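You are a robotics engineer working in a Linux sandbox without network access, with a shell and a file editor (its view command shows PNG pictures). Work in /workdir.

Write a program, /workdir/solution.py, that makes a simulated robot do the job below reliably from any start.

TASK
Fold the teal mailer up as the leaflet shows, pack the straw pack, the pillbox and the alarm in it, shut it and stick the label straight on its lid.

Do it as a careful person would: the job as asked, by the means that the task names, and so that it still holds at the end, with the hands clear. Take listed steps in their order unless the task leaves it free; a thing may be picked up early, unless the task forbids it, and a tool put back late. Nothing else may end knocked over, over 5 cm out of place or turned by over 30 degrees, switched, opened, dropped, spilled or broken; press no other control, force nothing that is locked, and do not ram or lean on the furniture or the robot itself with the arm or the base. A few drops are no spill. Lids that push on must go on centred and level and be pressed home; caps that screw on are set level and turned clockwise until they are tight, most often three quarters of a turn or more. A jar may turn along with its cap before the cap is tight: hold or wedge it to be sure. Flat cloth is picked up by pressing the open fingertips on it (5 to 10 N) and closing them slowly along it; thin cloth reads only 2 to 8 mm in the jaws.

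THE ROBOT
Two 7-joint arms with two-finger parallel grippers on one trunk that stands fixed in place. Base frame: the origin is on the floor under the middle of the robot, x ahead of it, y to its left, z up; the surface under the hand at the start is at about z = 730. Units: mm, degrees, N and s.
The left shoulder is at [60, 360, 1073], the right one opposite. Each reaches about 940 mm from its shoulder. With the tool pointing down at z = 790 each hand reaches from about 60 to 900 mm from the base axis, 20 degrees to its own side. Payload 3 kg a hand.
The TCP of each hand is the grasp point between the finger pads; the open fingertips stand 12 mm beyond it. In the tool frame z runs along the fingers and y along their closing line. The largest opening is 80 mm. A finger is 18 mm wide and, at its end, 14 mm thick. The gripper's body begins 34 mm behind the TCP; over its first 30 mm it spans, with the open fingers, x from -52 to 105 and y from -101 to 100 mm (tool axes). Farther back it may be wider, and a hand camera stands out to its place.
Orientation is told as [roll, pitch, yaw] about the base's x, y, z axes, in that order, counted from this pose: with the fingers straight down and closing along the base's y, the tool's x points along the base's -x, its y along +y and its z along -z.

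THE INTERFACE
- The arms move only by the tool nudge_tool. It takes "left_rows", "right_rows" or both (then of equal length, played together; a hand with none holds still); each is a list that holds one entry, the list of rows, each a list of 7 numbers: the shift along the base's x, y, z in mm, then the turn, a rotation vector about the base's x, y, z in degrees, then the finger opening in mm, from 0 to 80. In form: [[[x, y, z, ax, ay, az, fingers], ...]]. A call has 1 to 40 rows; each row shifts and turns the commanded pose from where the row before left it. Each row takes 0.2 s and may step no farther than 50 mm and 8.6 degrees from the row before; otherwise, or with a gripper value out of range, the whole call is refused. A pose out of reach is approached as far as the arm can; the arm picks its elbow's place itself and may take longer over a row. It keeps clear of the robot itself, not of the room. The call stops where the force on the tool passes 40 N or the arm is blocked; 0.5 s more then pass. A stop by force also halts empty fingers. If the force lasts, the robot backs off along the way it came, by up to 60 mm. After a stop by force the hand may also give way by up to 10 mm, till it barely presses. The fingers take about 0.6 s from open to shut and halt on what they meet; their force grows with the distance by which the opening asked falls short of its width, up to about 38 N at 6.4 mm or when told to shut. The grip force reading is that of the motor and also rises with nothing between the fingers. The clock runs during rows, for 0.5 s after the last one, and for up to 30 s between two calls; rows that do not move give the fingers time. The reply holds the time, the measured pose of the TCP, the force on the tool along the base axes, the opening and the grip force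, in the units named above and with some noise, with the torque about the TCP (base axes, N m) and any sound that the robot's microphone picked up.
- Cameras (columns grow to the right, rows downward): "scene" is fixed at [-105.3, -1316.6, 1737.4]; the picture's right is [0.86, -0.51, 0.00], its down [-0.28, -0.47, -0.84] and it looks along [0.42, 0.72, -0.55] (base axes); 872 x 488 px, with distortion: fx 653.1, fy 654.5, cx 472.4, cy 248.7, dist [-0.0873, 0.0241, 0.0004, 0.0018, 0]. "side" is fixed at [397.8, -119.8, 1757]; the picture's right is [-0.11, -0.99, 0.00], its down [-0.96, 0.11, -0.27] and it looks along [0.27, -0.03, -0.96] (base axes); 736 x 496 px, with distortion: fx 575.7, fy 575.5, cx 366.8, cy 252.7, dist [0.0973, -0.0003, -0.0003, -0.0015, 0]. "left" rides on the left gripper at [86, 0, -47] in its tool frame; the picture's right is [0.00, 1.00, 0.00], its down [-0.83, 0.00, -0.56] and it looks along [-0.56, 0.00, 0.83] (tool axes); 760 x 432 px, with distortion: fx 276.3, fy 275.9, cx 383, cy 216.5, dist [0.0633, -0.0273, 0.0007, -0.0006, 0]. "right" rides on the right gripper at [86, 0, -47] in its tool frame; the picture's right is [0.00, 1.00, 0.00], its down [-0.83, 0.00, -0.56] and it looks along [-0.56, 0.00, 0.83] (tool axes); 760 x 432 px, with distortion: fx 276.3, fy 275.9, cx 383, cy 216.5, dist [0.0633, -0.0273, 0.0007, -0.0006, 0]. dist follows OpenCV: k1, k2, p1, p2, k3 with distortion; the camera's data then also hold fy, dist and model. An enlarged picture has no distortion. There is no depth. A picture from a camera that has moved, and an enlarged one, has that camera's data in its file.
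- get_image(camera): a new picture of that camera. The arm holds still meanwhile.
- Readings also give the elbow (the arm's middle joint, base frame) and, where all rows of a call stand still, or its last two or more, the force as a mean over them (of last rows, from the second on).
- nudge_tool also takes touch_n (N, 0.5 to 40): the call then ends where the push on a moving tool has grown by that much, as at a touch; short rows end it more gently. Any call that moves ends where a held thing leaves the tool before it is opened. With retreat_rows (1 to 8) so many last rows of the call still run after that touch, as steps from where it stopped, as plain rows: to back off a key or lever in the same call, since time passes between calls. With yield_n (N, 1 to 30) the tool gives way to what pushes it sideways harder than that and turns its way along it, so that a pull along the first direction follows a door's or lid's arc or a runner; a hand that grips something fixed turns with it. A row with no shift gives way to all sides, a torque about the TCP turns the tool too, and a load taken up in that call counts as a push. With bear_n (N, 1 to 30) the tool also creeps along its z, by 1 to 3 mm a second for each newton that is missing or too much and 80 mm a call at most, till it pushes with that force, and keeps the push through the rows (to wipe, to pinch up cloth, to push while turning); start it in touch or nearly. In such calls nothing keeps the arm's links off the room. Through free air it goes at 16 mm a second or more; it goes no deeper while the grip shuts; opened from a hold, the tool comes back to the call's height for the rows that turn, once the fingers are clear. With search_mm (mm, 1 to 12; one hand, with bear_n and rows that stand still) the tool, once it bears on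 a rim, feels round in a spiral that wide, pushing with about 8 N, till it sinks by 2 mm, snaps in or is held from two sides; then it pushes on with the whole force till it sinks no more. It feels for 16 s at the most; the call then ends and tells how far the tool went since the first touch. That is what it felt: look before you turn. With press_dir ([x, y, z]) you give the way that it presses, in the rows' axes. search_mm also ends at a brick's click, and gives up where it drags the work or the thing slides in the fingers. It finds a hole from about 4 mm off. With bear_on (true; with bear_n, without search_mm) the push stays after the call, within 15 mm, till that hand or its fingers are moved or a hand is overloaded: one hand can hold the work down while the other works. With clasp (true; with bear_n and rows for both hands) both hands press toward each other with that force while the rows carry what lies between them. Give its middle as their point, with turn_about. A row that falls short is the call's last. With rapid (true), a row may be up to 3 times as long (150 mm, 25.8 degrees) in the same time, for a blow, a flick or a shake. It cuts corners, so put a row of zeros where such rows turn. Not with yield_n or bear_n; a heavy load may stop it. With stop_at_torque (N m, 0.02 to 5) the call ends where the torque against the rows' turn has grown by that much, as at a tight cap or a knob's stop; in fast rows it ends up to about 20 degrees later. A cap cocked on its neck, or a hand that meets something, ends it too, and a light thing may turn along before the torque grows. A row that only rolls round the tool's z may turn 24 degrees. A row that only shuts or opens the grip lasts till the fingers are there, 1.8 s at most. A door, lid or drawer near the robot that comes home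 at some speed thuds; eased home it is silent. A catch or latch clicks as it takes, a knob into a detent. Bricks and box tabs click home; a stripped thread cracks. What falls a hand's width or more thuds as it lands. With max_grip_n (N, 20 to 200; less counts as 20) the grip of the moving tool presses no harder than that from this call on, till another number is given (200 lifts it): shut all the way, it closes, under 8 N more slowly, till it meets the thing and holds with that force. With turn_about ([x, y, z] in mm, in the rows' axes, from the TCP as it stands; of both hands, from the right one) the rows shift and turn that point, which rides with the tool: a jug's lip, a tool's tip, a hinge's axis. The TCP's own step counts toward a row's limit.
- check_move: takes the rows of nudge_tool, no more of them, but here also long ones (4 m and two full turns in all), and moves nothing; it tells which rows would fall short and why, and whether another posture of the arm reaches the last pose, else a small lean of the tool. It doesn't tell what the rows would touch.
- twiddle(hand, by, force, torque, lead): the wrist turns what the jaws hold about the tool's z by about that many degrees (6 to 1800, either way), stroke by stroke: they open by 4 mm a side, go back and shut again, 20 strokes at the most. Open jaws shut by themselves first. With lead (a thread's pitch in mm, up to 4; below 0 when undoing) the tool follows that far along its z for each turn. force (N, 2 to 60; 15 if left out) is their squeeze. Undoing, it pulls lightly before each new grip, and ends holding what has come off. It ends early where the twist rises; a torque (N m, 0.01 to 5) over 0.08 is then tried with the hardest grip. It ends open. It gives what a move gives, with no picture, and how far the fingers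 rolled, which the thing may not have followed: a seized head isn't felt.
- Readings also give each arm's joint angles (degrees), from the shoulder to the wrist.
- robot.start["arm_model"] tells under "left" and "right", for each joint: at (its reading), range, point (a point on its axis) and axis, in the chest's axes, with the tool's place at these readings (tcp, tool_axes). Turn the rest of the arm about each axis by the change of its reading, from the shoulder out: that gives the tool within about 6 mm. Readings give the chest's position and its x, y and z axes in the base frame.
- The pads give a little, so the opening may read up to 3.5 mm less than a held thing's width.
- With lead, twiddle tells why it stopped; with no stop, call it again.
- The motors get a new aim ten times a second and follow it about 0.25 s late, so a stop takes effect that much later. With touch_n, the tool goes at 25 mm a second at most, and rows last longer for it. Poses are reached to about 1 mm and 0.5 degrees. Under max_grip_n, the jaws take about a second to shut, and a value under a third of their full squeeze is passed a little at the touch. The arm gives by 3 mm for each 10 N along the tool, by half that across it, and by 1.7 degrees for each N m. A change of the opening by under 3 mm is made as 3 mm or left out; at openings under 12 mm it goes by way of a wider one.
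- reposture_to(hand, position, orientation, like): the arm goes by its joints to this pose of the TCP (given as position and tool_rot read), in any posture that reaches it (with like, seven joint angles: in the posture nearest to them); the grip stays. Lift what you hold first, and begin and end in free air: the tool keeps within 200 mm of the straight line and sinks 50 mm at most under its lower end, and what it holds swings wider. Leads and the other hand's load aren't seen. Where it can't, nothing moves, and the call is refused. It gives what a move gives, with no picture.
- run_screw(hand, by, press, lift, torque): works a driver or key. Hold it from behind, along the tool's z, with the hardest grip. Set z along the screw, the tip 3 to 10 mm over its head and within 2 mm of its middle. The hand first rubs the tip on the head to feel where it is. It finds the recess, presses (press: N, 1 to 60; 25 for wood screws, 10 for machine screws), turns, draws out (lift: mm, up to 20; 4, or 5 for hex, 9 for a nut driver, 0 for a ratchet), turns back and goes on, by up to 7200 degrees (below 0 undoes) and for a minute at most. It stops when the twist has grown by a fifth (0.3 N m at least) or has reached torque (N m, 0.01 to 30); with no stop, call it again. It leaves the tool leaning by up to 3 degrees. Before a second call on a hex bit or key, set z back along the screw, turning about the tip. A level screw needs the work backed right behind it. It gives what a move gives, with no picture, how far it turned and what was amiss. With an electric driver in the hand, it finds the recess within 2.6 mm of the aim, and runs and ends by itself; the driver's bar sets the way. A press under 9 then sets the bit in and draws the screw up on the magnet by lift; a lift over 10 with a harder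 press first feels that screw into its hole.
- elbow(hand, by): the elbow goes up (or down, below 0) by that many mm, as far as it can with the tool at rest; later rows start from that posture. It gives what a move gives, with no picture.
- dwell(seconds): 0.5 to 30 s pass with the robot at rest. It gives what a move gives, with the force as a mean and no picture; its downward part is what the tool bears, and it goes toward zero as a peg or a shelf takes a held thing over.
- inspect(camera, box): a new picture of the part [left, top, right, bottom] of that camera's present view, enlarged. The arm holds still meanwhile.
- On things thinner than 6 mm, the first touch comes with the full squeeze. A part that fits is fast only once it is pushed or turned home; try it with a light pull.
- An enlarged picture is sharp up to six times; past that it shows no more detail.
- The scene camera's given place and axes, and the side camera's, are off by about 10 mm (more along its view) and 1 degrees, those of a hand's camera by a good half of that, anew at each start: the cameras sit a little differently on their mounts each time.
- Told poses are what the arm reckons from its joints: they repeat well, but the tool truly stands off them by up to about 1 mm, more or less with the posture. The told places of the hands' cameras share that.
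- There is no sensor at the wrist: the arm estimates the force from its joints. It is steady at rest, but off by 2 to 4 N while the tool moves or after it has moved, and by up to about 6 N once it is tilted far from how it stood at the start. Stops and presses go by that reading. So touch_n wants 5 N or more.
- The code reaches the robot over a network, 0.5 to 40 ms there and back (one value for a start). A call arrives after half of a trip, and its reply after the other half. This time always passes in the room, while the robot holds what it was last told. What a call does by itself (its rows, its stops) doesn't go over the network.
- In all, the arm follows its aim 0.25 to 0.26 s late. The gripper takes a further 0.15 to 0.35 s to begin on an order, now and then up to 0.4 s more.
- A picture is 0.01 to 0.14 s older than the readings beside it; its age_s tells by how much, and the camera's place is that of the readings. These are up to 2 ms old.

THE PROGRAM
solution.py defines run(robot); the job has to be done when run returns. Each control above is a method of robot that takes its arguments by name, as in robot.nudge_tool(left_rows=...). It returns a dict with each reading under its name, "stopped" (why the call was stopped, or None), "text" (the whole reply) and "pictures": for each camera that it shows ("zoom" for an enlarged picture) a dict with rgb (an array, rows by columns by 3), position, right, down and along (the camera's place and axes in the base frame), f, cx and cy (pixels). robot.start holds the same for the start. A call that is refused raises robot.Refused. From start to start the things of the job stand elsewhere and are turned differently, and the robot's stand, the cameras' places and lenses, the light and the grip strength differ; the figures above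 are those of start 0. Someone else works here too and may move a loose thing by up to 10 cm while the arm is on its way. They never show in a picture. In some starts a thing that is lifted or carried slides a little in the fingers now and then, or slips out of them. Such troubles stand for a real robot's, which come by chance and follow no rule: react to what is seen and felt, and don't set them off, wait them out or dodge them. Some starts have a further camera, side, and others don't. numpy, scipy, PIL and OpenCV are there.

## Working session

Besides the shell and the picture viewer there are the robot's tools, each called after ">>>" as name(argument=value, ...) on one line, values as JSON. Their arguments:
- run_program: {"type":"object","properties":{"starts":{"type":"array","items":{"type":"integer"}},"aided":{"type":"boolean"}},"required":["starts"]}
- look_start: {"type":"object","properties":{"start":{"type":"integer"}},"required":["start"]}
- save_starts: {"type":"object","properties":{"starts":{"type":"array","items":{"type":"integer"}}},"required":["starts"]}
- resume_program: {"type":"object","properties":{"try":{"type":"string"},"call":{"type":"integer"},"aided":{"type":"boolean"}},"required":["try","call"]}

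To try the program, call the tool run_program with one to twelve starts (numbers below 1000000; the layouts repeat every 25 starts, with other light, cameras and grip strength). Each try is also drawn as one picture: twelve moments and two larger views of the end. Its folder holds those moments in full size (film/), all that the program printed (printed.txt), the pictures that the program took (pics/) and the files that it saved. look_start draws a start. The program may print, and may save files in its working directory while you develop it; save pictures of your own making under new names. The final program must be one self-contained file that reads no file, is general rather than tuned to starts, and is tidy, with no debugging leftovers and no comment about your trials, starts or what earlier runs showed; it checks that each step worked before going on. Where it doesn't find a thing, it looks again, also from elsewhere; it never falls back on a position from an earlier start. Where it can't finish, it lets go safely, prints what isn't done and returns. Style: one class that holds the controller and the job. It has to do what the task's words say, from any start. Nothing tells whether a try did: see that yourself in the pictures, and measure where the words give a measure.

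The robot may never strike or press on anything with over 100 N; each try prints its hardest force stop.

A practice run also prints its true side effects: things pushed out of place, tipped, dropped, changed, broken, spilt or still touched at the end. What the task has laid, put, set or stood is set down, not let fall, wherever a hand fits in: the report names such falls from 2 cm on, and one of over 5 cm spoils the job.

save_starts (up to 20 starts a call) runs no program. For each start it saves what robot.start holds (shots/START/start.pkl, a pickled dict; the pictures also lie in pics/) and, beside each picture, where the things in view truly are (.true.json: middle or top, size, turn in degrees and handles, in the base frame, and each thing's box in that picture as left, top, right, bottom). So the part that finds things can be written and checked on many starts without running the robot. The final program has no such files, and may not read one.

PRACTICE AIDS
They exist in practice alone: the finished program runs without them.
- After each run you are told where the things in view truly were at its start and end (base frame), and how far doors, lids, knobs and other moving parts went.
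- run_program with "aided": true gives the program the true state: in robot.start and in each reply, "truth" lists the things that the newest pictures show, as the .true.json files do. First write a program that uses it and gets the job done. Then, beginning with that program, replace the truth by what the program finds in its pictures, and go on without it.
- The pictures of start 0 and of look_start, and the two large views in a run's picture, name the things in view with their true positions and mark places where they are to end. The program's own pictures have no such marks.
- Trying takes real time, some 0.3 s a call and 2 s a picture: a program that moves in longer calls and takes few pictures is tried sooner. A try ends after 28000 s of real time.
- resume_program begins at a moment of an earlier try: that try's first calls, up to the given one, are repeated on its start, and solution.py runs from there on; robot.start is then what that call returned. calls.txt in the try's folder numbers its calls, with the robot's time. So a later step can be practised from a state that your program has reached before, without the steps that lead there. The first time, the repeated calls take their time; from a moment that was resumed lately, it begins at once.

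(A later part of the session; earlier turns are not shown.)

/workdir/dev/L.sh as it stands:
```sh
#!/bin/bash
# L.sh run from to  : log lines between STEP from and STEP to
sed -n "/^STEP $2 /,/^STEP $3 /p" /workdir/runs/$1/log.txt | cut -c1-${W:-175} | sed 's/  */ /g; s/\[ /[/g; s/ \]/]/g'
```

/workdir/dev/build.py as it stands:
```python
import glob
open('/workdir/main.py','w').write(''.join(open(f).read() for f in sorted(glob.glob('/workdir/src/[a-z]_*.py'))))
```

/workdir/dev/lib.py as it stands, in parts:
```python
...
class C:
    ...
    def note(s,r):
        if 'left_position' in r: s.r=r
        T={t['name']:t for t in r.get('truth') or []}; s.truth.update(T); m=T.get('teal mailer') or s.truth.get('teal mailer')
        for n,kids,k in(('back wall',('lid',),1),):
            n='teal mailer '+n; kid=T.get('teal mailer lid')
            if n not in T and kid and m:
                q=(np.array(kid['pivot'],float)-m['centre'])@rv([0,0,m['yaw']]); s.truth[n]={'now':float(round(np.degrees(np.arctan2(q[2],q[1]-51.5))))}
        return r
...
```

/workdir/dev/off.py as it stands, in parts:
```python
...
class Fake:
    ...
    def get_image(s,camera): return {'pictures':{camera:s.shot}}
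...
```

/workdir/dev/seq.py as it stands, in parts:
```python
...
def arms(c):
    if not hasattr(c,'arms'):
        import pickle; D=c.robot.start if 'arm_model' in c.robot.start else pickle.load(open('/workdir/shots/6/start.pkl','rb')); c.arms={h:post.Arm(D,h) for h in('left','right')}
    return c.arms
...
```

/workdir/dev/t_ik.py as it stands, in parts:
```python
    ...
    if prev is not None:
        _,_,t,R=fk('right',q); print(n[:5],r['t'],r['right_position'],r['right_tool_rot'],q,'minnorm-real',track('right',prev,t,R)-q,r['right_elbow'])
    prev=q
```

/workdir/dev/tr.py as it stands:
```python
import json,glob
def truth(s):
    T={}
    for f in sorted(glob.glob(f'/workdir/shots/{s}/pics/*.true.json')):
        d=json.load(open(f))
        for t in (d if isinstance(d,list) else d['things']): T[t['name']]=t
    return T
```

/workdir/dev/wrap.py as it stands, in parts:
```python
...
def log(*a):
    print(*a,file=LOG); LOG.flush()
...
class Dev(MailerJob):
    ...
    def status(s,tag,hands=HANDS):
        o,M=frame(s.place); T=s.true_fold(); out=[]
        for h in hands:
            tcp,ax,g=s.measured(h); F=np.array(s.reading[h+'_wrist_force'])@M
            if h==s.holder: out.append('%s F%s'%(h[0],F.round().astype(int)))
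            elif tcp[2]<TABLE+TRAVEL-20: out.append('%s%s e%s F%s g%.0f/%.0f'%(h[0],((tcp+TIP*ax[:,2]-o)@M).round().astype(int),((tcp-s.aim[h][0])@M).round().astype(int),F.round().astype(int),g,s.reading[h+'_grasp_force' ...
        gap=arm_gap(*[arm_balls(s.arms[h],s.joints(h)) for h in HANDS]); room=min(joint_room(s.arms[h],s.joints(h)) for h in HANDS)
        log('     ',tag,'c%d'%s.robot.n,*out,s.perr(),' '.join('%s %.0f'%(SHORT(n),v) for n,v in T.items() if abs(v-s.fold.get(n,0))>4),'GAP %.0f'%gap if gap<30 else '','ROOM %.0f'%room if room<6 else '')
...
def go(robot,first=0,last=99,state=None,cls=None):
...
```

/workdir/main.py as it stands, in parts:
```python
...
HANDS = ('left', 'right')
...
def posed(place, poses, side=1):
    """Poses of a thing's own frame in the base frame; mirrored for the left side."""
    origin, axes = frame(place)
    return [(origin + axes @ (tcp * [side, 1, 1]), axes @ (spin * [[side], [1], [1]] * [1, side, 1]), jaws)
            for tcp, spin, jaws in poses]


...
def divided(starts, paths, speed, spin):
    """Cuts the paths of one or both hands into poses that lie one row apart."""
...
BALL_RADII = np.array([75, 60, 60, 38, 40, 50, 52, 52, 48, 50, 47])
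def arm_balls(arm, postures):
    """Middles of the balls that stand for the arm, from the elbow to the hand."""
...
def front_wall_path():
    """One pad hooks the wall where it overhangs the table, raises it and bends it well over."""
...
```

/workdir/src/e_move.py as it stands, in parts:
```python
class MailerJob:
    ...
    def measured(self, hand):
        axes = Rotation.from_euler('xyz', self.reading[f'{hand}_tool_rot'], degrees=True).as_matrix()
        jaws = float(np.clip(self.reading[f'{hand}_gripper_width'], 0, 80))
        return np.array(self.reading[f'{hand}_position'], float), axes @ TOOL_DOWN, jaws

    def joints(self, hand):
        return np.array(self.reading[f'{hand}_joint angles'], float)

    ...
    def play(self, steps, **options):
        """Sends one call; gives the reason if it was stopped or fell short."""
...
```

```bash
cd /workdir; W=200 dev/L.sh 069_start12 2 3 | grep -v "^ z \|felt\|find\|posture" | head -24; grep -n "lift c\|STOP" runs/06[5-9]*/log.txt runs/070*/log.txt | grep -v "iw\|low\|row [0-9][0-9] [a-z]" | cut -c1-190 | sed 's/  */ /g' | head -50; sed -n 70,80p runs/070_start7/calls.txt | cut -c1-200
```

```text
STEP 2 raise the front wall call 33 t 74.2
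 push [662.1 -106.5 47.] -> [490. -40. 47.]
 pushed c45 l[152 74 2] e[-1 1 0] F[-1 -1 1] g0/26 r[-154 -72 2] e[-1 1 -1] F[0 -1 0] g0/26 [-0.4 -4.4 -1.4] 
 look c50 t104 [493.8 -43. 45.6] err [-0.8 0.4 0.1] share 0.87 cpu 1
 push [493.8 -43. 45.6] -> [450. -20. -90.]
 pushed c66 l[153 73 2] e[0 0 0] F[0 -1 0] g0/24 r[-153 -73 2] e[0 1 0] F[1 0 -1] g0/26 [-2.1 0. 0.5] 
 look c71 t142 [474.7 -33.1 -9.8] err [-1.2 -0.2 0.3] share 0.92 cpu 1
 push [474.7 -33.1 -9.8] -> [450. -20. -90.]
 STOP call 83 stopped in row 6 (left hand): the force on the tool changed by as much as was asked; the commanded pose now lies on the row's line
 INTERRUPTED stopped in row 6 (left hand): the force on the tool changed by as much as was asked; the commanded p ['push_blank:1796', 'move:1047']
 at c83 l[-146 80 -1] e[0 0 0] F[-2 0 0] g0/26 r[144 -80 1] e[0 0 0] F[2 -1 0] g0/26 [-3.5 -1.5 -3.1] 
 look c88 t168 [467.5 -29.9 -28.] err [-1. -0.9 -0.] share 0.95 cpu 1
 push [467.5 -29.9 -28.] -> [450. -20. -90.]
 STOP call 97 stopped in row 4 (left hand): the force on the tool changed by as much as was asked; the commanded pose now lies on the row's line
 INTERRUPTED stopped in row 4 (left hand): the force on the tool changed by as much as was asked; the commanded p ['push_blank:1796', 'move:1047']
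 at c97 l[-147 71 -2] e[0 0 0] F[0 -2 -1] g0/25 r[143 -75 1] e[0 0 0] F[1 2 0] g0/26 [-3.2 -3.5 -1.9] 
 look c102 t189 [464.9 -31.7 -30.] err [-1.3 -0.5 0.] share 0.96 cpu 1
 push [464.9 -31.7 -30.] -> [450. -20. -90.]
 STOP call 111 stopped in row 3 (left hand): the force on the tool changed by as much as was asked; the commanded pose now lies on the row's line
 INTERRUPTED stopped in row 3 (left hand): the force on the tool changed by as much as was asked; the commanded p ['push_blank:1796', 'move:1047']
 at c111 l[-149 69 -2] e[0 0 0] F[-1 0 0] g0/25 r[145 -74 2] e[0 0 0] F[2 0 -1] g0/25 [-2.7 -1.2 -0.5] 
 look c116 t210 [464.1 -31.5 -30.7] err [-1.3 -1. -0.] share 0.94 cpu 1
 push [464.1 -31.5 -30.7] -> [450. -20. -90.]
 STOP call 125 stopped in row 3 (left hand): the force on the tool changed by as much as was asked; the commanded pose now lies on the row's line
runs/065_start1/log.txt:21: lift c45 l[-57 -38 53] e[ 1 -1 -1] F[ 1 -3 0] g31/1 r F[ 3 -1 24] [ 0.7 5.9 -1.1] fw 82 
runs/065_start1/log.txt:26: STOP call 59 stopped in row 2 (right hand): the force on the tool passed its limit at 40 N (the readings are from after the stop); the commande
runs/065_start1/log.txt:35: lift c69 l[ 0 161 166] e[0 0 1] F[ 0 1 -1] g69/0 r F[0 2 0] [ 0.6 -2.3 0. ] rfe -6 lfe -6 
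runs/065_start1/log.txt:39: lift c83 l[-35 53 193] e[0 0 1] F[ 1 1 -2] g30/0 r F[-1 -7 21] [ 1. -1.3 -0. ] rfe -6 bw -0 lfe -6 
runs/065_start1/log.txt:53: lift c110 l[ -1 162 164] e[-1 0 0] F[0 3 0] g70/0 r F[ 2 -4 19] [0.2 0.8 0.3] tf 27 bw 40 l 20 rfe -6 lfe -6 
runs/065_start1/log.txt:57: lift c124 l[-36 53 192] e[-1 0 1] F[ 2 3 -1] g30/0 r F[-1 -5 20] [0.2 0.6 0.5] tf 23 rfe -6 l 18 bw 76 
runs/065_start1/log.txt:136: STOP call 333 stopped in row 10 (right hand): the held thing left the tool; the commanded pose is now the measured one
runs/065_start1/log.txt:160: STOP call 388 stopped in row 10 (right hand): the held thing left the tool; the commanded pose is now the measured one
runs/065_start5/log.txt:29: lift c62 l[-59 -38 53] e[-1 -1 0] F[-2 -4 1] g30/2 r F[ 2 1 26] [-0.2 7. -1.7] fw 82 
runs/065_start5/log.txt:41: STOP call 85 stopped in row 12 (right hand): the force on the tool passed its limit at 40 N (the readings are from after the stop); the command
runs/065_start5/log.txt:53: lift c108 l[ -1 160 167] e[-1 -2 3] F[-1 0 -2] g70/0 r F[ 1 -3 21] [-0.1 2.5 -0. ] tf 30 bw 45 l 14 
runs/065_start5/log.txt:57: lift c122 l[-35 54 192] e[0 1 0] F[-2 0 1] g30/0 r F[ 0 -5 20] [-0.9 1.3 0.2] tf 25 l 10 bw 82 
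runs/065_start5/log.txt:135: STOP call 311 stopped in row 10 (right hand): the held thing left the tool; the commanded pose is now the measured one
runs/065_start7/log.txt:15: STOP call 28 stopped in row 2 (left hand): the force on the tool changed by as much as was asked; the commanded pose now lies on the row's line
runs/065_start7/log.txt:38: lift c83 l[-58 -37 52] e[ 0 -1 -1] F[-1 -2 1] g30/2 r F[ 1 2 26] [-1.3 7.8 -2.1] fw 80 
runs/065_start7/log.txt:51: lift c108 l[ -1 162 164] e[-1 0 0] F[-2 2 0] g70/0 r F[-1 -4 19] [-0.7 0.3 -0.1] tf 6 bw 32 l 37 
runs/065_start7/log.txt:55: lift c125 l[-35 53 192] e[0 0 0] F[-1 2 0] g30/0 r F[ 1 0 20] [-1.1 -2.2 0.9] tf 5 l 36 bw 66 
runs/065_start7/log.txt:64: STOP call 152 stopped in row 4 (right hand): the force on the tool passed its limit at 53 N (the readings are from after the stop); the commande
runs/065_start8/log.txt:34: lift c70 l[-58 -38 54] e[ 0 -1 1] F[-1 -3 1] g30/2 r F[ 3 -2 24] [-1.4 4.3 -1.1] fw 85 GAP 21 
runs/065_start8/log.txt:47: lift c97 l[ -1 161 165] e[-1 -1 1] F[0 0 0] g70/0 r F[ 1 -5 19] [-0. -0.1 -0.1] tf 5 bw 34 l 34 rfe -8 lfe -8 
runs/065_start8/log.txt:51: lift c111 l[-35 55 193] e[0 2 1] F[-1 1 0] g30/0 r F[ 0 -4 19] [ 0.8 -1.7 0.5] tf 4 rfe -8 l 32 bw 68 
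runs/067_start1/log.txt:21: lift c46 l[-58 -39 53] e[ 0 -2 -1] F[ 1 -3 2] g30/2 r F[ 3 -2 23] [ 0. 4.8 -1.1] fw 84 
runs/067_start5/log.txt:29: lift c61 l[-58 -40 53] e[ 0 -3 0] F[ 0 -5 0] g30/2 r F[ 3 2 24] [-0.5 7. -1.8] fw 80 
runs/067_start5/log.txt:205: STOP call 526 stopped in row 5 (left hand): the held thing left the tool; the commanded pose is now the measured one
runs/067_start7/log.txt:33: STOP call 68 stopped in row 6 (right hand): the force on the tool passed its limit at 40 N (the readings are from after the stop); the commande
runs/067_start7/log.txt:46: STOP call 100 stopped in row 22 (right hand): the force on the tool passed its limit at 40 N (the readings are from after the stop); the command
runs/067_start7/log.txt:53: STOP call 117 stopped in row 20 (right hand): the force on the tool passed its limit at 40 N (the readings are from after the stop); the command
runs/067_start8/log.txt:22: lift c45 l[-58 -37 53] e[0 0 0] F[-1 -4 2] g30/1 r F[ 4 2 23] [-0.9 7.8 -1.4] fw 82 
runs/067_start8/log.txt:58: STOP call 145 stopped in row 1 (left hand): the force on the tool passed its limit at 40 N (the readings are from after the stop); the commanded
runs/067_start8/log.txt:69: STOP call 168 stopped in row 5 (left hand): the held thing left the tool; the commanded pose is now the measured one
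runs/067_start8/log.txt:114: STOP call 271 stopped in row 10 (right hand): the held thing left the tool; the commanded pose is now the measured one
runs/069_start1/log.txt:22: lift c46 l[-59 -38 52] e[ 0 -1 -1] F[ 1 -4 3] g30/1 r F[ 4 0 23] [ 0.2 6.8 -1.4] fw 82 
runs/069_start1/log.txt:71: lift c186 l F[0 0 6] r[157 -21 92] e[1 1 1] F[ 1 -1 0] g0/17 [-0. 1.7 0.2] fw 91 rfe 56 rwt 22 lbe 23 
runs/069_start1/log.txt:82: STOP call 202 stopped in row 4 (right hand): the force on the tool passed its limit at 40 N (the readings are from after the stop); the commande
runs/069_start1/log.txt:108: STOP call 261 stopped in row 2 (right hand): the force on the tool passed its limit at 40 N (the readings are from after the stop); the commande
runs/069_start1/log.txt:151: STOP call 368 stopped in row 7 (right hand): the force on the tool passed its limit at 40 N (the readings are from after the stop); the commande
runs/069_start12/log.txt:42: STOP call 83 stopped in row 6 (left hand): the force on the tool changed by as much as was asked; the commanded pose now lies on the row's line
runs/069_start12/log.txt:50: STOP call 97 stopped in row 4 (left hand): the force on the tool changed by as much as was asked; the commanded pose now lies on the row's line
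runs/069_start12/log.txt:58: STOP call 111 stopped in row 3 (left hand): the force on the tool changed by as much as was asked; the commanded pose now lies on the row's line
runs/069_start12/log.txt:66: STOP call 125 stopped in row 3 (left hand): the force on the tool changed by as much as was asked; the commanded pose now lies on the row's line
runs/069_start12/log.txt:74: STOP call 139 stopped in row 4 (left hand): the force on the tool changed by as much as was asked; the commanded pose now lies on the row's line
runs/069_start12/log.txt:82: STOP call 153 stopped in row 2 (left hand): the force on the tool changed by as much as was asked; the commanded pose now lies on the row's line
runs/069_start12/log.txt:93: STOP call 170 stopped in row 3 (left hand): the force on the tool changed by as much as was asked; the commanded pose now lies on the row's line
runs/069_start12/log.txt:101: STOP call 183 stopped in row 4 (left hand): the force on the tool passed its limit at 40 N (the readings are from after the stop); the commanded
runs/069_start12/log.txt:118: STOP call 218 stopped in row 20 (right hand): the force on the tool passed its limit at 40 N (the readings are from after the stop); the command
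runs/069_start12/log.txt:126: lift c235 l[-60 -49 54] e[ -2 -15 0] F[ 0 -4 2] g31/2 r F[ 0 -1 22] [-0.4 3.2 -0.8] fw 73 GAP 29 
runs/069_start12/log.txt:138: lift c254 l[-58 -54 52] e[ 0 -20 -2] F[-1 -2 -2] g30/1 r F[ 3 -4 25] [-0.1 0.5 -0.2] fw 71 
runs/069_start7/log.txt:15: STOP call 35 stopped in row 2 (left hand): the force on the tool changed by as much as was asked; the commanded pose now lies on the row's line
runs/069_start7/log.txt:38: lift c84 l[-58 -37 53] e[-1 0 0] F[-2 -2 1] g30/2 r F[ 1 3 24] [-1.9 6.9 -2. ] fw 81 
runs/069_start7/log.txt:101: lift c254 l[-155 -22 92] e[ 1 -1 0] F[-2 0 0] g0/24 r F[-2 3 7] [-0.9 0. 0.2] lfe 92 lwt 24 
70 139.4 s nudge_tool
71 140.5 s nudge_tool
72 142.0 s nudge_tool
73 143.8 s nudge_tool
74 146.2 s nudge_tool
75 147.3 s nudge_tool
76 150.4 s nudge_tool
77 155.3 s nudge_tool
78 156.7 s nudge_tool
79 158.9 s nudge_tool
80 160.4 s nudge_tool
```

```bash
cd /workdir; cat > solution.py <<'EOF'
import sys; sys.path.insert(0,'/workdir/dev')
from wrap import *
class X(Dev):
    def steps(s):
        def f():
            s.place=np.array([406.,-60.9,-91.2]); s.holder='right'; s.aim={h:s.measured(h) for h in HANDS}
            p=front_wall_path(); s.aim['left']=posed(s.place,p['touch'][0][-1:],-1)[0]
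            st=divided(s.aim,{'left':posed(s.place,p['lift'][0],-1)},3,8)
            for part in (st[:16],st[16:18],st[18:20],st[20:22],st[22:24],st[24:26],st[26:28],st[28:]):
                r=s.play(part); s.status('x'); b=[arm_balls(s.arms[h],s.joints(h)) for h in HANDS]
                d=np.linalg.norm(b[0][:,None]-b[1],axis=-1)-BALL_RADII[:,None]-BALL_RADII
                log(s.joints('left'),s.joints('right'),d.min().round(),np.unravel_index(d.argmin(),d.shape),s.reading['right_position'],s.reading['right_ft_torque'],s.reading['left_ft_torque'])
                if r: break
            s.robot.get_image(camera='scene'); s.robot.inspect(camera='scene',box=[250,20,650,330])
        return [('x',f)]
def run(robot): go(robot,2,3,'070_start7',X)
EOF
```

```text
(no output)
```

>>> resume_program(try="070_start7", call=76, aided=true)

```text
start 7: the program ran to its end; ended at 162 s after 10 calls; force stops 0; side effects: kit box is still touched; kit box front is still touched; kit box right side is still touched; picture: runs/071_start7/film.png
truly, at the start (base frame, mm): teal mailer middle [451.0, -75.0, 731.0], turned -94.0 degrees; straw pack middle [593.0, 173.0, 738.0], turned -101.0 degrees; teal mailer inside top [455.0, -75.0, 733.0], turned -94.0 degrees; pillbox middle [715.0, 296.0, 738.0], turned 106.0 degrees; alarm middle [525.0, 284.0, 737.0], turned -1.0 degrees; label middle [631.0, -442.0, 805.0], turned -120.0 degrees; teal mailer right back ear middle [525.0, -193.0, 731.0], turned to 0.0 degrees (shut 90.0, open 0.0); teal mailer right lid wing middle [608.0, -192.0, 731.0], turned to 0.0 degrees (shut 90.0, open 0.0); teal mailer right outer wall middle [442.0, -200.0, 731.0], turned to -0.0 degrees (shut 90.0, open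 0.0); teal mailer right wall top middle [440.0, -235.0, 731.0], turned to -0.0 degrees (shut 90.0, open 0.0); teal mailer right inner wall middle [438.0, -268.0, 731.0], turned to -0.0 degrees (shut 90.0, open 0.0); teal mailer back wall middle [534.0, -81.0, 731.0], turned to -0.0 degrees (shut 90.0, open 0.0); teal mailer lid middle [615.0, -87.0, 731.0], turned to -0.0 degrees (shut 90.0, open 0.0); teal mailer tuck flap middle [693.0, -92.0, 731.0], turned to -0.0 degrees (shut 90.0, open 0.0); teal mailer left inner wall middle [465.0, 118.0, 731.0], turned to -0.0 degrees (shut 90.0, open 0.0); teal mailer right front ear middle [362.0, -182.0, 731.0], turned to -0.0 degrees (shut 90.0, open 0.0)
truly, at the end (base frame, mm): teal mailer middle [412.0, -60.0, 731.0], turned -93.0 degrees; straw pack middle [591.0, 436.0, 738.0], turned -180.0 degrees; teal mailer inside top [416.0, -61.0, 733.0], turned -93.0 degrees; pillbox middle [715.0, 296.0, 738.0], turned 106.0 degrees; alarm middle [442.0, 357.0, 737.0], turned -90.0 degrees; label middle [631.0, -442.0, 805.0], turned -120.0 degrees; teal mailer right outer wall middle [406.0, -185.0, 731.0], turned to -0.0 degrees (shut 90.0, open 0.0); teal mailer right wall top middle [404.0, -220.0, 731.0], turned to 0.5 degrees (shut 90.0, open 0.0); teal mailer left front ear middle [362.0, 55.0, 761.0], turned to 0.1 degrees (shut 90.0, open 0.0); teal mailer front wall middle [356.0, -58.0, 762.0], turned to 82.6 degrees (shut 90.0, open 0.0); teal mailer right back ear middle [488.0, -177.0, 732.0], turned to 0.5 degrees (shut 90.0, open 0.0); teal mailer right front ear middle [351.0, -170.0, 761.0], turned to 0.0 degrees (shut 90.0, open 0.0); teal mailer right inner wall middle [402.0, -254.0, 732.0], turned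 to 0.0 degrees (shut 90.0, open 0.0); teal mailer left outer wall middle [418.0, 64.0, 732.0], turned to 0.0 degrees (shut 90.0, open 0.0); teal mailer back wall middle [495.0, -64.0, 731.0], turned to 0.0 degrees (shut 90.0, open 0.0); teal mailer left wall top middle [419.0, 99.0, 732.0], turned to -0.0 degrees (shut 90.0, open 0.0)
truly, parts that move: teal mailer right back ear turns from 90 (shut) to 0 (open) degrees: 0 at the start, 0 to 0.5 on the way, 0.5 at the end; teal mailer right lid wing turns from 90 (shut) to 0 (open) degrees: 0 at the start, 0 to 0 on the way, 0 at the end; teal mailer right outer wall turns from 90 (shut) to 0 (open) degrees: -0 at the start, -0 to 0.1 on the way, -0 at the end; teal mailer right wall top turns from 90 (shut) to 0 (open) degrees: -0 at the start, -0 to 0.5 on the way, 0.5 at the end; teal mailer right inner wall turns from 90 (shut) to 0 (open) degrees: -0 at the start, -0 to -0 on the way, 0 at the end; teal mailer back wall turns from 90 (shut) to 0 (open) degrees: -0 at the start, -0 to -0 on the way, 0 at the end; teal mailer lid turns from 90 (shut) to 0 (open) degrees: -0 at the start, -0 to -0 on the way, 0 at the end; teal mailer tuck flap turns from 90 (shut) to 0 (open) degrees: -0 at the start, -0 to -0 on the way, -0 at the end
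(partial run: steps 2..2 only)
The mailer is folded, packed, shut and labelled.
```

```bash
cd /workdir; cut -c1-250 runs/071_start7/log.txt | sed 's/  */ /g'; ls runs/071_start7/pics runs/071_start7/film
```

```text
 x c51 l[-60 -61 41] e[-2 -1 -1] F[-4 -4 -3] g80/0 r F[-1 -1 24] [-1. 3.5 -1. ] fw 32 
[ 19.5 24.7 27.6 140.6 -82.8 23.6 31.3] [ -29.8 42.2 47.7 136.2 -38. 41.1 -128.2] 101.0 (np.int64(9), np.int64(5)) [422.4, -160.7, 747.2] [0.01, -0.11, -0.15] [-0.14, 0.0, -0.13]
 x c52 l[-60 -58 46] e[-2 -1 -1] F[-4 -3 -2] g80/0 r F[-1 -1 24] [-1. 3.5 -1. ] fw 37 
[ 19. 24. 27.9 140.8 -81.5 23.5 29.9] [ -29.7 42.1 47.7 136.2 -38. 41.1 -128.2] 99.0 (np.int64(9), np.int64(5)) [422.5, -160.7, 747.2] [-0.03, -0.1, -0.14] [-0.12, -0.08, -0.13]
 x c53 l[-59 -56 50] e[-1 -1 -1] F[-4 -5 -1] g75/2 r F[-1 0 24] [-1. 4.2 -1.2] fw 43 
[ 18.6 23.5 28.2 140.8 -80.1 23.3 28.1] [ -29.7 42.1 47.7 136.2 -38. 41.1 -128.1] 96.0 (np.int64(9), np.int64(5)) [422.9, -160.7, 747.2] [-0.03, -0.06, -0.28] [-0.27, -0.05, -0.07]
 x c54 l[-59 -53 53] e[-1 -2 0] F[-4 -6 0] g64/2 r F[-1 1 23] [-0.5 5. -1.3] fw 51 
[ 17.1 23.1 29. 141. -76.2 22.6 23.8] [ -29.7 42.1 47.6 136.2 -38. 41. -128.1] 93.0 (np.int64(9), np.int64(5)) [423.2, -160.9, 747.0] [-0.15, -0.1, -0.28] [-0.11, -0.1, -0.04]
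 x c55 l[-59 -49 55] e[-1 -1 0] F[-3 -4 0] g53/2 r F[-1 1 23] [-0.5 5.5 -1.6] fw 60 
[ 14.2 23.7 30.9 140.8 -68.8 21.9 16. ] [ -29.7 42.1 47.6 136.2 -38. 41. -128.1] 87.0 (np.int64(9), np.int64(5)) [423.4, -160.9, 747.0] [-0.16, -0.15, -0.31] [-0.21, 0.01, 0.01]
 x c56 l[-59 -45 55] e[-1 -1 0] F[-1 -3 1] g42/1 r F[-1 1 23] [-0.5 5.5 -1.6] fw 70 
[ 11.1 24.7 33.4 140.3 -61.8 22.5 8.4] [ -29.7 42.1 47.6 136.2 -38. 41. -128.1] 81.0 (np.int64(9), np.int64(5)) [423.4, -160.9, 747.0] [-0.17, -0.16, -0.31] [-0.03, 0.08, 0.01]
 x c57 l[-58 -40 54] e[ 0 -1 0] F[-2 -4 1] g30/2 r F[-1 1 23] [-0.5 5.5 -1.6] fw 80 
[ 7.8 26.1 35.9 139.4 -56.3 23.2 1.7] [ -29.7 42.1 47.6 136.2 -38. 41. -128.1] 77.0 (np.int64(9), np.int64(5)) [423.4, -160.9, 747.0] [-0.18, -0.15, -0.29] [-0.18, 0.02, 0.15]
 x c58 l[-59 -38 54] e[-1 -1 0] F[-1 -3 0] g30/1 r F[-1 1 23] [-0.5 5.5 -1.6] fw 83 
[ 6.2 26.9 37.2 139. -53.7 23.9 -1.2] [ -29.7 42.1 47.6 136.2 -38. 41. -128.1] 76.0 (np.int64(9), np.int64(5)) [423.4, -160.9, 747.0] [-0.19, -0.15, -0.28] [-0.16, -0.03, 0.14]
END call 60 t 162.3 real 14
runs/071_start7/film:
00_0s.png
01_40s.png
02_51s.png
03_61s.png
04_75s.png
05_91s.png
06_104s.png
07_118s.png
08_135s.png
09_144s.png
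10_162s.png
11_162s.png

runs/071_start7/pics:
104_scene.json
104_scene.png
105_zoom.json
105_zoom.png
```

```bash
cd /workdir; cat > solution.py <<'EOF'
import sys; sys.path.insert(0,'/workdir/dev')
from wrap import *
class X(Dev):
    def steps(s):
        def f():
            s.place=np.array([417.9,-60.1,-94.6]); s.holder='right'; s.aim={h:s.measured(h) for h in HANDS}
            p=front_wall_path(); s.aim['left']=posed(s.place,p['touch'][0][-1:],-1)[0]
            st=divided(s.aim,{'left':posed(s.place,p['lift'][0],-1)},3,8)
            for part in (st[:16],st[16:19],st[19:22],st[22:25]):
                r=s.play(part); s.status('x'); b=[arm_balls(s.arms[h],s.joints(h)) for h in HANDS]
                d=np.linalg.norm(b[0][:,None]-b[1],axis=-1)-BALL_RADII[:,None]-BALL_RADII
                log(s.joints('left'),s.joints('right'),d.min().round(),np.unravel_index(d.argmin(),d.shape),s.reading['left_position'],s.reading['left_tool_rot'],s.reading['right_position'],s.reading['right_tool_rot'])
                for v in ((0,-30,0),(30,0,0),(0,0,-20)):
                    c=s.robot.check_move(left_rows=[[[*v,0,0,0,80]]]); log('   ',v,c['text'][:200].replace('\n',' '))
                if r: break
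            s.robot.inspect(camera='scene',box=[250,0,750,330])
        return [('x',f)]
def run(robot): go(robot,2,3,'070_start7',X)
EOF
```

```text
(no output)
```

>>> resume_program(try="070_start7", call=93, aided=true)

```text
start 7: the program ran to its end; ended at 193 s after 17 calls; force stops 1, the hardest at 40 N; side effects: kit box is still touched; kit box front is still touched; kit box right side is still touched; picture: runs/072_start7/film.png
truly, at the start (base frame, mm): teal mailer middle [451.0, -75.0, 731.0], turned -94.0 degrees; straw pack middle [593.0, 173.0, 738.0], turned -101.0 degrees; teal mailer inside top [455.0, -75.0, 733.0], turned -94.0 degrees; pillbox middle [715.0, 296.0, 738.0], turned 106.0 degrees; alarm middle [525.0, 284.0, 737.0], turned -1.0 degrees; label middle [631.0, -442.0, 805.0], turned -120.0 degrees; teal mailer right back ear middle [525.0, -193.0, 731.0], turned to 0.0 degrees (shut 90.0, open 0.0); teal mailer right lid wing middle [608.0, -192.0, 731.0], turned to 0.0 degrees (shut 90.0, open 0.0); teal mailer right outer wall middle [442.0, -200.0, 731.0], turned to -0.0 degrees (shut 90.0, open 0.0); teal mailer right wall top middle [440.0, -235.0, 731.0], turned to -0.0 degrees (shut 90.0, open 0.0); teal mailer right inner wall middle [438.0, -268.0, 731.0], turned to -0.0 degrees (shut 90.0, open 0.0); teal mailer back wall middle [534.0, -81.0, 731.0], turned to -0.0 degrees (shut 90.0, open 0.0); teal mailer lid middle [615.0, -87.0, 731.0], turned to -0.0 degrees (shut 90.0, open 0.0); teal mailer tuck flap middle [693.0, -92.0, 731.0], turned to -0.0 degrees (shut 90.0, open 0.0); teal mailer left inner wall middle [465.0, 118.0, 731.0], turned to -0.0 degrees (shut 90.0, open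 0.0); teal mailer right front ear middle [362.0, -182.0, 731.0], turned to -0.0 degrees (shut 90.0, open 0.0)
truly, at the end (base frame, mm): teal mailer middle [422.0, -60.0, 731.0], turned -96.0 degrees; straw pack middle [591.0, 436.0, 738.0], turned -180.0 degrees; teal mailer inside top [425.0, -60.0, 733.0], turned -96.0 degrees; pillbox middle [715.0, 296.0, 738.0], turned 106.0 degrees; alarm middle [442.0, 357.0, 737.0], turned -90.0 degrees; label middle [631.0, -442.0, 805.0], turned -120.0 degrees; teal mailer right outer wall middle [409.0, -184.0, 731.0], turned to -0.0 degrees (shut 90.0, open 0.0); teal mailer right wall top middle [406.0, -219.0, 731.0], turned to 0.6 degrees (shut 90.0, open 0.0); teal mailer front wall middle [353.0, -53.0, 757.0], turned to 55.4 degrees (shut 90.0, open 0.0); teal mailer left front ear middle [364.0, 59.0, 756.0], turned to 0.1 degrees (shut 90.0, open 0.0); teal mailer right back ear middle [492.0, -180.0, 732.0], turned to 0.7 degrees (shut 90.0, open 0.0); teal mailer right front ear middle [342.0, -165.0, 756.0], turned to 0.0 degrees (shut 90.0, open 0.0); teal mailer right inner wall middle [402.0, -253.0, 732.0], turned to -0.0 degrees (shut 90.0, open 0.0); teal mailer left outer wall middle [434.0, 65.0, 732.0], turned to 0.0 degrees (shut 90.0, open 0.0); teal mailer back wall middle [504.0, -68.0, 731.0], turned to 0.0 degrees (shut 90.0, open 0.0); teal mailer left wall top middle [437.0, 99.0, 732.0], turned to -0.0 degrees (shut 90.0, open 0.0)
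truly, parts that move: teal mailer right back ear turns from 90 (shut) to 0 (open) degrees: 0 at the start, 0 to 0.7 on the way, 0.7 at the end; teal mailer right lid wing turns from 90 (shut) to 0 (open) degrees: 0 at the start, 0 to 0.6 on the way, 0.6 at the end; teal mailer right outer wall turns from 90 (shut) to 0 (open) degrees: -0 at the start, -0 to 0.5 on the way, -0 at the end; teal mailer right wall top turns from 90 (shut) to 0 (open) degrees: -0 at the start, -0 to 0.6 on the way, 0.6 at the end; teal mailer right inner wall turns from 90 (shut) to 0 (open) degrees: -0 at the start, -0 to -0 on the way, -0 at the end; teal mailer back wall turns from 90 (shut) to 0 (open) degrees: -0 at the start, -0 to 2.3 on the way, 0 at the end; teal mailer lid turns from 90 (shut) to 0 (open) degrees: -0 at the start, -0 to -0 on the way, 0 at the end; teal mailer tuck flap turns from 90 (shut) to 0 (open) degrees: -0 at the start, -0 to -0 on the way, -0 at the end
(partial run: steps 2..2 only)
The mailer is folded, packed, shut and labelled.
```

```bash
cd /workdir; cut -c1-250 runs/072_start7/log.txt | sed 's/  */ /g'; ls runs/072_start7/pics
```

```text
 x c51 l[-58 -61 42] e[ 0 -1 -1] F[-1 -1 -1] g80/1 r F[ 3 -4 25] [-0.2 1.6 -0.7] fw 35 
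[ 21.1 24.6 23.9 139.7 -82.5 21.1 26.6] [-118.8 -32.4 148.3 134.8 43.4 44.1 -182.6] 50.0 (np.int64(9), np.int64(5)) [357.8, 3.3, 783.2] [18.1, 0.5, -94.4] [427.5, -160.3, 747.7] [-0.1, -20.8, 175.0]
 (0, -30, 0) left hand would fall short: row 1 (row 1: the arm would meet the other arm; short by 19.0 mm and 0.0 degrees; no clear posture reaches the last pose from here; it does with the tool turned by [9.0, -1
 (30, 0, 0) every row is in reach
 (0, 0, -20) every row is in reach
 x c55 l[-58 -57 47] e[ 0 -2 -1] F[-2 -2 -2] g74/2 r F[ 3 -3 25] [-0.3 2.3 -0.7] fw 43 
[ 20.6 23.8 24.2 139.9 -80.5 21. 24.4] [-118.8 -32.5 148.3 134.8 43.5 44.1 -182.6] 46.0 (np.int64(9), np.int64(5)) [361.8, 2.8, 788.8] [18.0, 0.5, -94.5] [427.9, -160.1, 747.6] [-0.1, -20.8, 174.8]
 (0, -30, 0) left hand would fall short: row 1 (row 1: the arm would meet the other arm; short by 26.0 mm and 0.0 degrees; no clear posture reaches the last pose from here; it does with the tool turned by [9.0, -1
 (30, 0, 0) left hand would fall short: row 1 (row 1: the arm would meet the other arm; short by 21.0 mm and 0.0 degrees; no clear posture reaches the last pose from here; it does with the tool turned by [-1.0, -
 (0, 0, -20) every row is in reach
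 x c59 l[-58 -55 50] e[ 0 -4 -3] F[-1 -3 -2] g64/2 r F[ 2 -2 24] [-0.3 3.1 -0.9] fw 50 
[ 20.2 23.4 24.5 139.9 -79.4 21. 23.1] [-118.8 -32.5 148.3 134.8 43.6 44. -182.4] 44.0 (np.int64(9), np.int64(5)) [364.1, 2.5, 792.0] [18.0, 0.6, -94.6] [428.3, -160.0, 747.6] [-0.1, -20.7, 174.6]
 (0, -30, 0) left hand would fall short: row 1 (row 1: the arm would meet the other arm; short by 30.0 mm and 0.0 degrees; no clear posture reaches the last pose from here; it does with the tool turned by [-1.0, -
 (30, 0, 0) left hand would fall short: row 1 (row 1: the arm would meet the other arm; short by 30.0 mm and 0.0 degrees; no clear posture reaches the last pose from here; it does with the tool turned by [-1.0, -
 (0, 0, -20) every row is in reach
 x c63 l[-58 -55 51] e[ 0 -10 -5] F[-1 -3 -1] g53/1 r F[ 2 -2 24] [-0.4 3.6 -1.2] fw 55 
[ 20.2 23.4 24.5 139.9 -79.3 21. 22.8] [-118.8 -32.5 148.3 134.8 43.7 44. -182.4] 44.0 (np.int64(9), np.int64(5)) [364.1, 2.2, 792.3] [17.9, 0.6, -94.8] [428.5, -160.0, 747.6] [-0.1, -20.7, 174.5]
 (0, -30, 0) left hand would fall short: row 1 (row 1: the arm would meet the other arm; short by 30.0 mm and 0.0 degrees; no clear posture reaches the last pose from here; it does with the tool turned by [-1.0, -
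 (30, 0, 0) left hand would fall short: row 1 (row 1: the arm would meet the other arm; short by 30.0 mm and 0.0 degrees; no clear posture reaches the last pose from here; it does with the tool turned by [-1.0, -
 (0, 0, -20) every row is in reach
END call 67 t 193.0 real 10
133_zoom.json
133_zoom.png
```

View /workdir/runs/072_start7/pics/133_zoom.png

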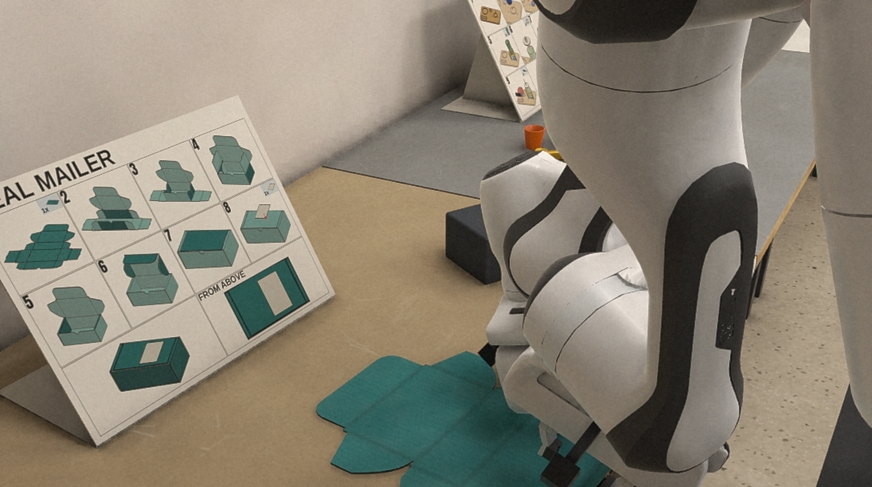

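```bash
cd /workdir; cat dev/dry.py | head -120; cat dev/fake.py | head -120
```

```text
"""kinematic dry run: python dry.py layouts..."""
import sys,pickle,time,numpy as np; sys.path.insert(0,'/workdir'); sys.path.insert(0,'/workdir/dev')
if __name__=='__main__' and len(sys.argv)>1 and sys.argv[1]=='b': exec(open('/workdir/dev/build.py').read()); sys.argv.pop(1)
from main import *; import main
from tr import truth
np.set_printoptions(precision=0,suppress=True,linewidth=200)
# edge,left,leaflet
ENV={0:(428,436,(928,-96,-100)),1:(382,586,(920,96,-93)),2:(428,486,(960,-56,-101)),3:(334,584,(848,96,-98)),4:(334,434,(788,-264,-86)),5:(384,638,(860,8,-92)),
6:(284,560,(745,-10,-72)),7:(334,500,(830,-140,-95)),8:(432,560,(900,60,-83)),9:(334,560,(830,20,-102)),10:(432,586,(944,-8,-86)),11:(432,560,(950,100,-88)),12:(384,534,(892,-72,-86)),
13:(334,600,(810,50,-95)),14:(430,486,(920,36,-87)),15:(384,480,(890,-30,-72)),16:(284,634,(788,104,-108)),17:(284,430,(790,-60,-82)),18:(384,480,(895,-90,-90)),19:(334,480,(840,-220,-97)),
20:(334,634,(868,144,-78)),21:(334,560,(860,-40,-100)),22:(430,434,(928,-56,-96)),23:(284,560,(770,-20,-85)),24:(384,400,(885,-140,-86))}
class Refused(Exception): pass
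class Kin:
    Refused=Refused
    def __init__(s,n):
        s.start=pickle.load(open(f'/workdir/shots/{n}/start.pkl','rb')); s.arms={h:arm_model(s.start,h) for h in HANDS}; s.q={h:np.array(s.start[h+'_joint angles'],float) for h in HANDS}
        s.g={h:80. for h in HANDS}; s.t=0; s.cmd={h:s.pose(h)[:2] for h in HANDS}; s.worst={}; s.job=None; s.width=0
    def pose(s,h):
        _,_,t,r=forward(s.arms[h],s.q[h][None]); return t[0],r[0],s.g[h]
    def reply(s):
        r={'stopped':None,'text':'click','t':s.t}
        for h in HANDS:
            t,R,g=s.pose(h); r[h+'_position']=t; r[h+'_tool_rot']=Rotation.from_matrix(R@TOOL_DOWN).as_euler('xyz',degrees=True); r[h+'_gripper_width']=max(g,s.width if h=='left' else 0); r[h+'_joint angles']=s.q[h]; r[h+'_grasp_force']=0
        return r
    def low(s,k,v): s.worst[k]=min(s.worst.get(k,1e9),v)
    def check(s):
        j=s.job; P={h:s.pose(h) for h in HANDS}; B={h:arm_balls(s.arms[h],s.q[h]) for h in HANDS}
        s.low('arms',arm_gap(B['left'],B['right']))
        t,R,_=P['right']; pts=np.vstack([lo+(hi-lo)*GRID for lo,hi in HAND_BOXES[:4]])@R.T+t; s.low('hands',box_gap(HAND_BOXES[:4],[P['left']],pts))
        M=mailer_points(j.place,j.fold)
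        for h in HANDS:
            s.low('room '+h[0],joint_room(s.arms[h],s.q[h])); s.low('reach '+h[0],-overreach(s.arms[h],[P[h]]))
            s.low('fix '+h[0],min(box_gap(HAND_BOXES,[P[h]],j.fixtures),(cdist(B[h][:8],j.fixtures).min(1)-BALL_RADII[:8]).min()))
            s.low('link '+h[0],min((cdist(B[h][:8],M).min(1)-BALL_RADII[:8]).min(),(B[h][:8,2]-TABLE-BALL_RADII[:8]).min()))
            I=[j.item_points(n) for n in j.loose_items() if n!=j.target]
            if I: s.low('item '+h[0],box_gap(HAND_BOXES,[P[h]],np.vstack(I)))
    def nudge_tool(s,left_rows=None,right_rows=None,**k):
        rows={h:r[0] for h,r in(('left',left_rows),('right',right_rows)) if r}; n=len(next(iter(rows.values()))); assert 1<=n<=40,n
        for i in range(n):
            for h in rows:
                r=np.array(rows[h][i]); assert np.linalg.norm(r[:3])<=50 and np.linalg.norm(r[3:6])<=8.6 and 0<=r[6]<=80,r
                t,R=s.cmd[h]; t=t+r[:3]; R=turn(r[3:6])@R; s.cmd[h]=(t,R); s.g[h]=r[6]
                q=follow(s.arms[h],s.q[h][None],[(t,R,0)])[-1]; s.q[h]=step_toward(s.arms[h],q,t,R)[0]
            s.t+=.2
            if i%2==0 or i==n-1: s.check()
        s.t+=.5; return s.reply()
    def dwell(s,seconds): s.t+=seconds; return s.reply()
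    def reposture_to(s,hand,position,orientation,like):
        s.q[hand]=np.array(like); s.cmd[hand]=s.pose(hand)[:2]; s.t+=3; s.low('posture',0); s.check(); return s.reply()
GRID=np.indices((3,5,3)).reshape(3,-1).T/[2,4,2]
LIM={'arms':25,'hands':5,'room':5,'reach':-6,'fix':12,'link':15,'item':4,'posture':-1}
class Dry(MailerJob):
    target=None
    def survey(s):
        T=truth(s.n); P=lambda n:np.array([*T[n]['centre'][:2],T[n]['yaw']],float); s.place=P('teal mailer'); s.things={n:P(n) for n in THINGS}
        s.edge,s.left_edge,s.leaflet=ENV[s.n]; s.fixtures=np.vstack([leaflet_points(s.leaflet),block_points(feeder_of(s.things['label']),FEEDER)])
        s.overview(430); m=placed(s.place,(0,78))
        for over in (pose((130,0,TRAVEL),tool(0),0),pose((160,-30,TRAVEL),tool(45,10,-135),0)): s.move({h:posed((min(m[0],680),m[1],-90),[over],k) for k,h in SIDES.items()})
    def picture(s,h): return None
    def look(s,expected=()):
        s.fold.update(expected); s.bent.update(expected); s.rest(); s.target=None
    def find_thing(s,n,v,about=None): return s.things[n]
    def find_ear(s,ear):
        if 'back' in ear: s.fold['back wall']=68
        return 90
    def find_held(s,*a): return np.zeros(3)
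    def holds(s,w): return True
    def touch_table(s,*h): s.felt={k:0 for k in HANDS}
    def pick_up(s,n):
        s.target=n; r=super().pick_up(n)
        if r[2]>0: s.notes.append('grip %s %d'%(n[:5],r[2]))
        return r
    def set_down(s,n,p,*a): s.notes.append('park %s %s'%(n[:5],p)); super().set_down(n,p,*a)
    def push_blank(s,g): super().push_blank(g); s.notes.append('push %s'%s.place)
    def packed(s,n): s.stack+=16; del s.things[n]; return True
    def label_place(s): return np.zeros(3)
    def attempt(s,action,*a):
        def act():
            try: action()
            except RuntimeError as e: s.notes.append('ERR '+str(e)); raise
        super().attempt(act,*a)
def dry(n,last=99):
    k=Kin(n); j=Dry(k); j.n=n; k.job=j; j.notes=[]; t0=time.time(); out=[]
    for i,(what,f) in enumerate(j.steps()[:last]):
        k.worst={}
        try: f()
        except RuntimeError as e: out.append(f'   {i} FAILED {e} {j.notes}'); break
        bad=['%s %.0f'%(a,v) for a,v in k.worst.items() if v<LIM[a.split()[0]]]
        if bad or j.notes: out.append(f'   {i} {what[:22]}: '+', '.join(bad)+' | '+'; '.join(j.notes))
        j.notes=[]
    print(n,'edge',j.edge,'wall',j.wall_place,'tray',j.tray_place,'lid',j.lid_place,'t %.0f'%k.t,'real %.0f'%(time.time()-t0)); print('\n'.join(out),flush=True); return j
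if __name__=='__main__':
    for n in sys.argv[1:]: dry(*map(int,n.split(':')))
import sys,pickle,numpy as np,cv2,glob,time; sys.path.insert(0,'/workdir')
exec(open('/workdir/dev/build.py').read())
import main; from main import *
np.set_printoptions(precision=1,suppress=True,linewidth=200)
class Fake:
    def __init__(s): s.start=pickle.load(open('/workdir/shots/6/start.pkl','rb'))
    def get_image(s,camera): return {'pictures':{camera:s.v['pic']}}
def job(): return MailerJob(Fake())
def view(j,v): j.robot.v=v; j.reading=v['r']; return j.picture(v['hand'])
def draw(j,v,extra=()):
    v=aim_view(v,j.mounts[v['hand']]); im=np.clip(v['rgb'][:,:,::-1]*(.6+.4*v['free'][...,None]),0,255).astype('u1').copy()
    for f in mailer_faces(v,panel_frames(j.place,j.fold)): cv2.polylines(im,[(project(v,f)*8).astype('i4')],True,(0,0,255),1,cv2.LINE_AA,3)
    for f in extra: cv2.polylines(im,[(f*8).astype('i4')],True,(0,255,255),1,cv2.LINE_AA,3)
    return im
def tile(ims,n,w=760):
    ims=[cv2.resize(i,(w,int(i.shape[0]*w/i.shape[1])),interpolation=cv2.INTER_AREA) for i in ims]
    while len(ims)%n: ims.append(ims[0]*0)
    cv2.imwrite('/workdir/pics/t.png',np.vstack([np.hstack(ims[i:i+n]) for i in range(0,len(ims),n)]))
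import json
def load(j,png):
    """a view from a saved picture; only the viewer's own fingers are masked"""
    c=json.load(open(png[:-3]+'json')); hand='left' if 'left' in png.split('/')[-1] else 'right'; c['rgb']=cv2.imread(png)[:,:,::-1]
    ax=np.array([c['right'],c['down'],c['along']]).T@np.array([[0,1,0],[-.8275,0,-.5615],[-.5615,0,.8275]]); ax=Rotation.from_matrix(ax).as_matrix()
    tcp=np.array(c['position'])-ax@[86,0,-47]; g=getattr(j,'g',0)
    j.robot_solids=lambda h:[tcp+finger_corners(g,k)@ax.T for k in(1,-1)]
    j.robot.v={'pic':c}; return j.picture(hand)
```

```bash
cd /workdir; cat > solution.py <<'EOF'
import sys; sys.path.insert(0,'/workdir/dev')
from wrap import *
class X(Dev):
    def steps(s):
        def f():
            s.place=np.array([406.,-60.9,-91.2]); s.holder='right'; s.aim={h:s.measured(h) for h in HANDS}
            p=front_wall_path(); s.aim['left']=posed(s.place,p['touch'][0][-1:],-1)[0]
            st=divided(s.aim,{'left':posed(s.place,p['lift'][0],-1)},3,8)
            r=s.play(st); s.status('x'); log(s.reading['text'][:900])
        return [('x',f)]
def run(robot): go(robot,2,3,'070_start7',X)
EOF
```

```text
(no output)
```

>>> resume_program(try="070_start7", call=76, aided=true)

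```text
start 7: the program ran to its end; ended at 155 s after 1 calls; force stops 1, the hardest at 40 N; side effects: kit box is still touched; kit box front is still touched; kit box right side is still touched; picture: runs/073_start7/film.png
truly, at the start (base frame, mm): teal mailer middle [451.0, -75.0, 731.0], turned -94.0 degrees; straw pack middle [593.0, 173.0, 738.0], turned -101.0 degrees; teal mailer inside top [455.0, -75.0, 733.0], turned -94.0 degrees; pillbox middle [715.0, 296.0, 738.0], turned 106.0 degrees; alarm middle [525.0, 284.0, 737.0], turned -1.0 degrees; label middle [631.0, -442.0, 805.0], turned -120.0 degrees; teal mailer right back ear middle [525.0, -193.0, 731.0], turned to 0.0 degrees (shut 90.0, open 0.0); teal mailer right lid wing middle [608.0, -192.0, 731.0], turned to 0.0 degrees (shut 90.0, open 0.0); teal mailer right outer wall middle [442.0, -200.0, 731.0], turned to -0.0 degrees (shut 90.0, open 0.0); teal mailer right wall top middle [440.0, -235.0, 731.0], turned to -0.0 degrees (shut 90.0, open 0.0); teal mailer right inner wall middle [438.0, -268.0, 731.0], turned to -0.0 degrees (shut 90.0, open 0.0); teal mailer back wall middle [534.0, -81.0, 731.0], turned to -0.0 degrees (shut 90.0, open 0.0); teal mailer lid middle [615.0, -87.0, 731.0], turned to -0.0 degrees (shut 90.0, open 0.0); teal mailer tuck flap middle [693.0, -92.0, 731.0], turned to -0.0 degrees (shut 90.0, open 0.0); teal mailer left inner wall middle [465.0, 118.0, 731.0], turned to -0.0 degrees (shut 90.0, open 0.0); teal mailer right front ear middle [362.0, -182.0, 731.0], turned to -0.0 degrees (shut 90.0, open 0.0)
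truly, at the end (base frame, mm): teal mailer middle [417.0, -61.0, 735.0], turned -94.0 degrees; straw pack middle [591.0, 436.0, 738.0], turned -180.0 degrees; teal mailer inside top [421.0, -62.0, 736.0], turned -94.0 degrees; pillbox middle [715.0, 296.0, 738.0], turned 106.0 degrees; alarm middle [442.0, 357.0, 737.0], turned -90.0 degrees; label middle [631.0, -442.0, 805.0], turned -120.0 degrees; teal mailer right outer wall middle [408.0, -186.0, 733.0], turned to 0.9 degrees (shut 90.0, open 0.0); teal mailer right wall top middle [406.0, -221.0, 733.0], turned to 0.5 degrees (shut 90.0, open 0.0); teal mailer left front ear middle [350.0, 56.0, 757.0], turned to 0.1 degrees (shut 90.0, open 0.0); teal mailer front wall middle [341.0, -56.0, 756.0], turned to 35.2 degrees (shut 90.0, open 0.0); teal mailer right back ear middle [491.0, -179.0, 732.0], turned to 1.0 degrees (shut 90.0, open 0.0); teal mailer right front ear middle [334.0, -169.0, 753.0], turned to 0.0 degrees (shut 90.0, open 0.0); teal mailer right inner wall middle [404.0, -255.0, 734.0], turned to 0.0 degrees (shut 90.0, open 0.0); teal mailer left outer wall middle [426.0, 63.0, 737.0], turned to -0.1 degrees (shut 90.0, open 0.0); teal mailer back wall middle [500.0, -67.0, 733.0], turned to 2.1 degrees (shut 90.0, open 0.0); teal mailer left wall top middle [428.0, 98.0, 737.0], turned to -0.0 degrees (shut 90.0, open 0.0)
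truly, parts that move: teal mailer right back ear turns from 90 (shut) to 0 (open) degrees: 0 at the start, 0 to 1 on the way, 1 at the end; teal mailer right lid wing turns from 90 (shut) to 0 (open) degrees: 0 at the start, 0 to 0 on the way, 0 at the end; teal mailer right outer wall turns from 90 (shut) to 0 (open) degrees: -0 at the start, -0 to 0.9 on the way, 0.9 at the end; teal mailer right wall top turns from 90 (shut) to 0 (open) degrees: -0 at the start, -0 to 0.5 on the way, 0.5 at the end; teal mailer right inner wall turns from 90 (shut) to 0 (open) degrees: -0 at the start, -0 to -0 on the way, 0 at the end; teal mailer back wall turns from 90 (shut) to 0 (open) degrees: -0 at the start, -0 to 2.1 on the way, 2.1 at the end; teal mailer lid turns from 90 (shut) to 0 (open) degrees: -0 at the start, -0 to -0 on the way, -0 at the end; teal mailer tuck flap turns from 90 (shut) to 0 (open) degrees: -0 at the start, -0 to -0 on the way, -0 at the end
(partial run: steps 2..2 only)
The mailer is folded, packed, shut and labelled.
```

```bash
cd /workdir; cut -c1-350 runs/073_start7/log.txt | sed 's/  */ /g' | head -8
```

```text
 STOP call 51 stopped in row 22 (right hand): the force on the tool passed its limit at 40 N (the readings are from after the stop); the command
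 x c51 l[-59 -56 49] e[0 0 0] F[-2 -2 -1] g64/1 r F[0 2 6] [ 0.1 11.5 -2.8] fw 35 
t: 155.2
left_position: [347.5, -0.5, 791.1]
left_tool_rot: [17.9, 0.6, -91.9]
left_wrist_force: [-1.7, 2.5, -1.3]
left_ft_torque: [-0.19, 0.03, -0.05]
left_gripper_width: 64.2
```

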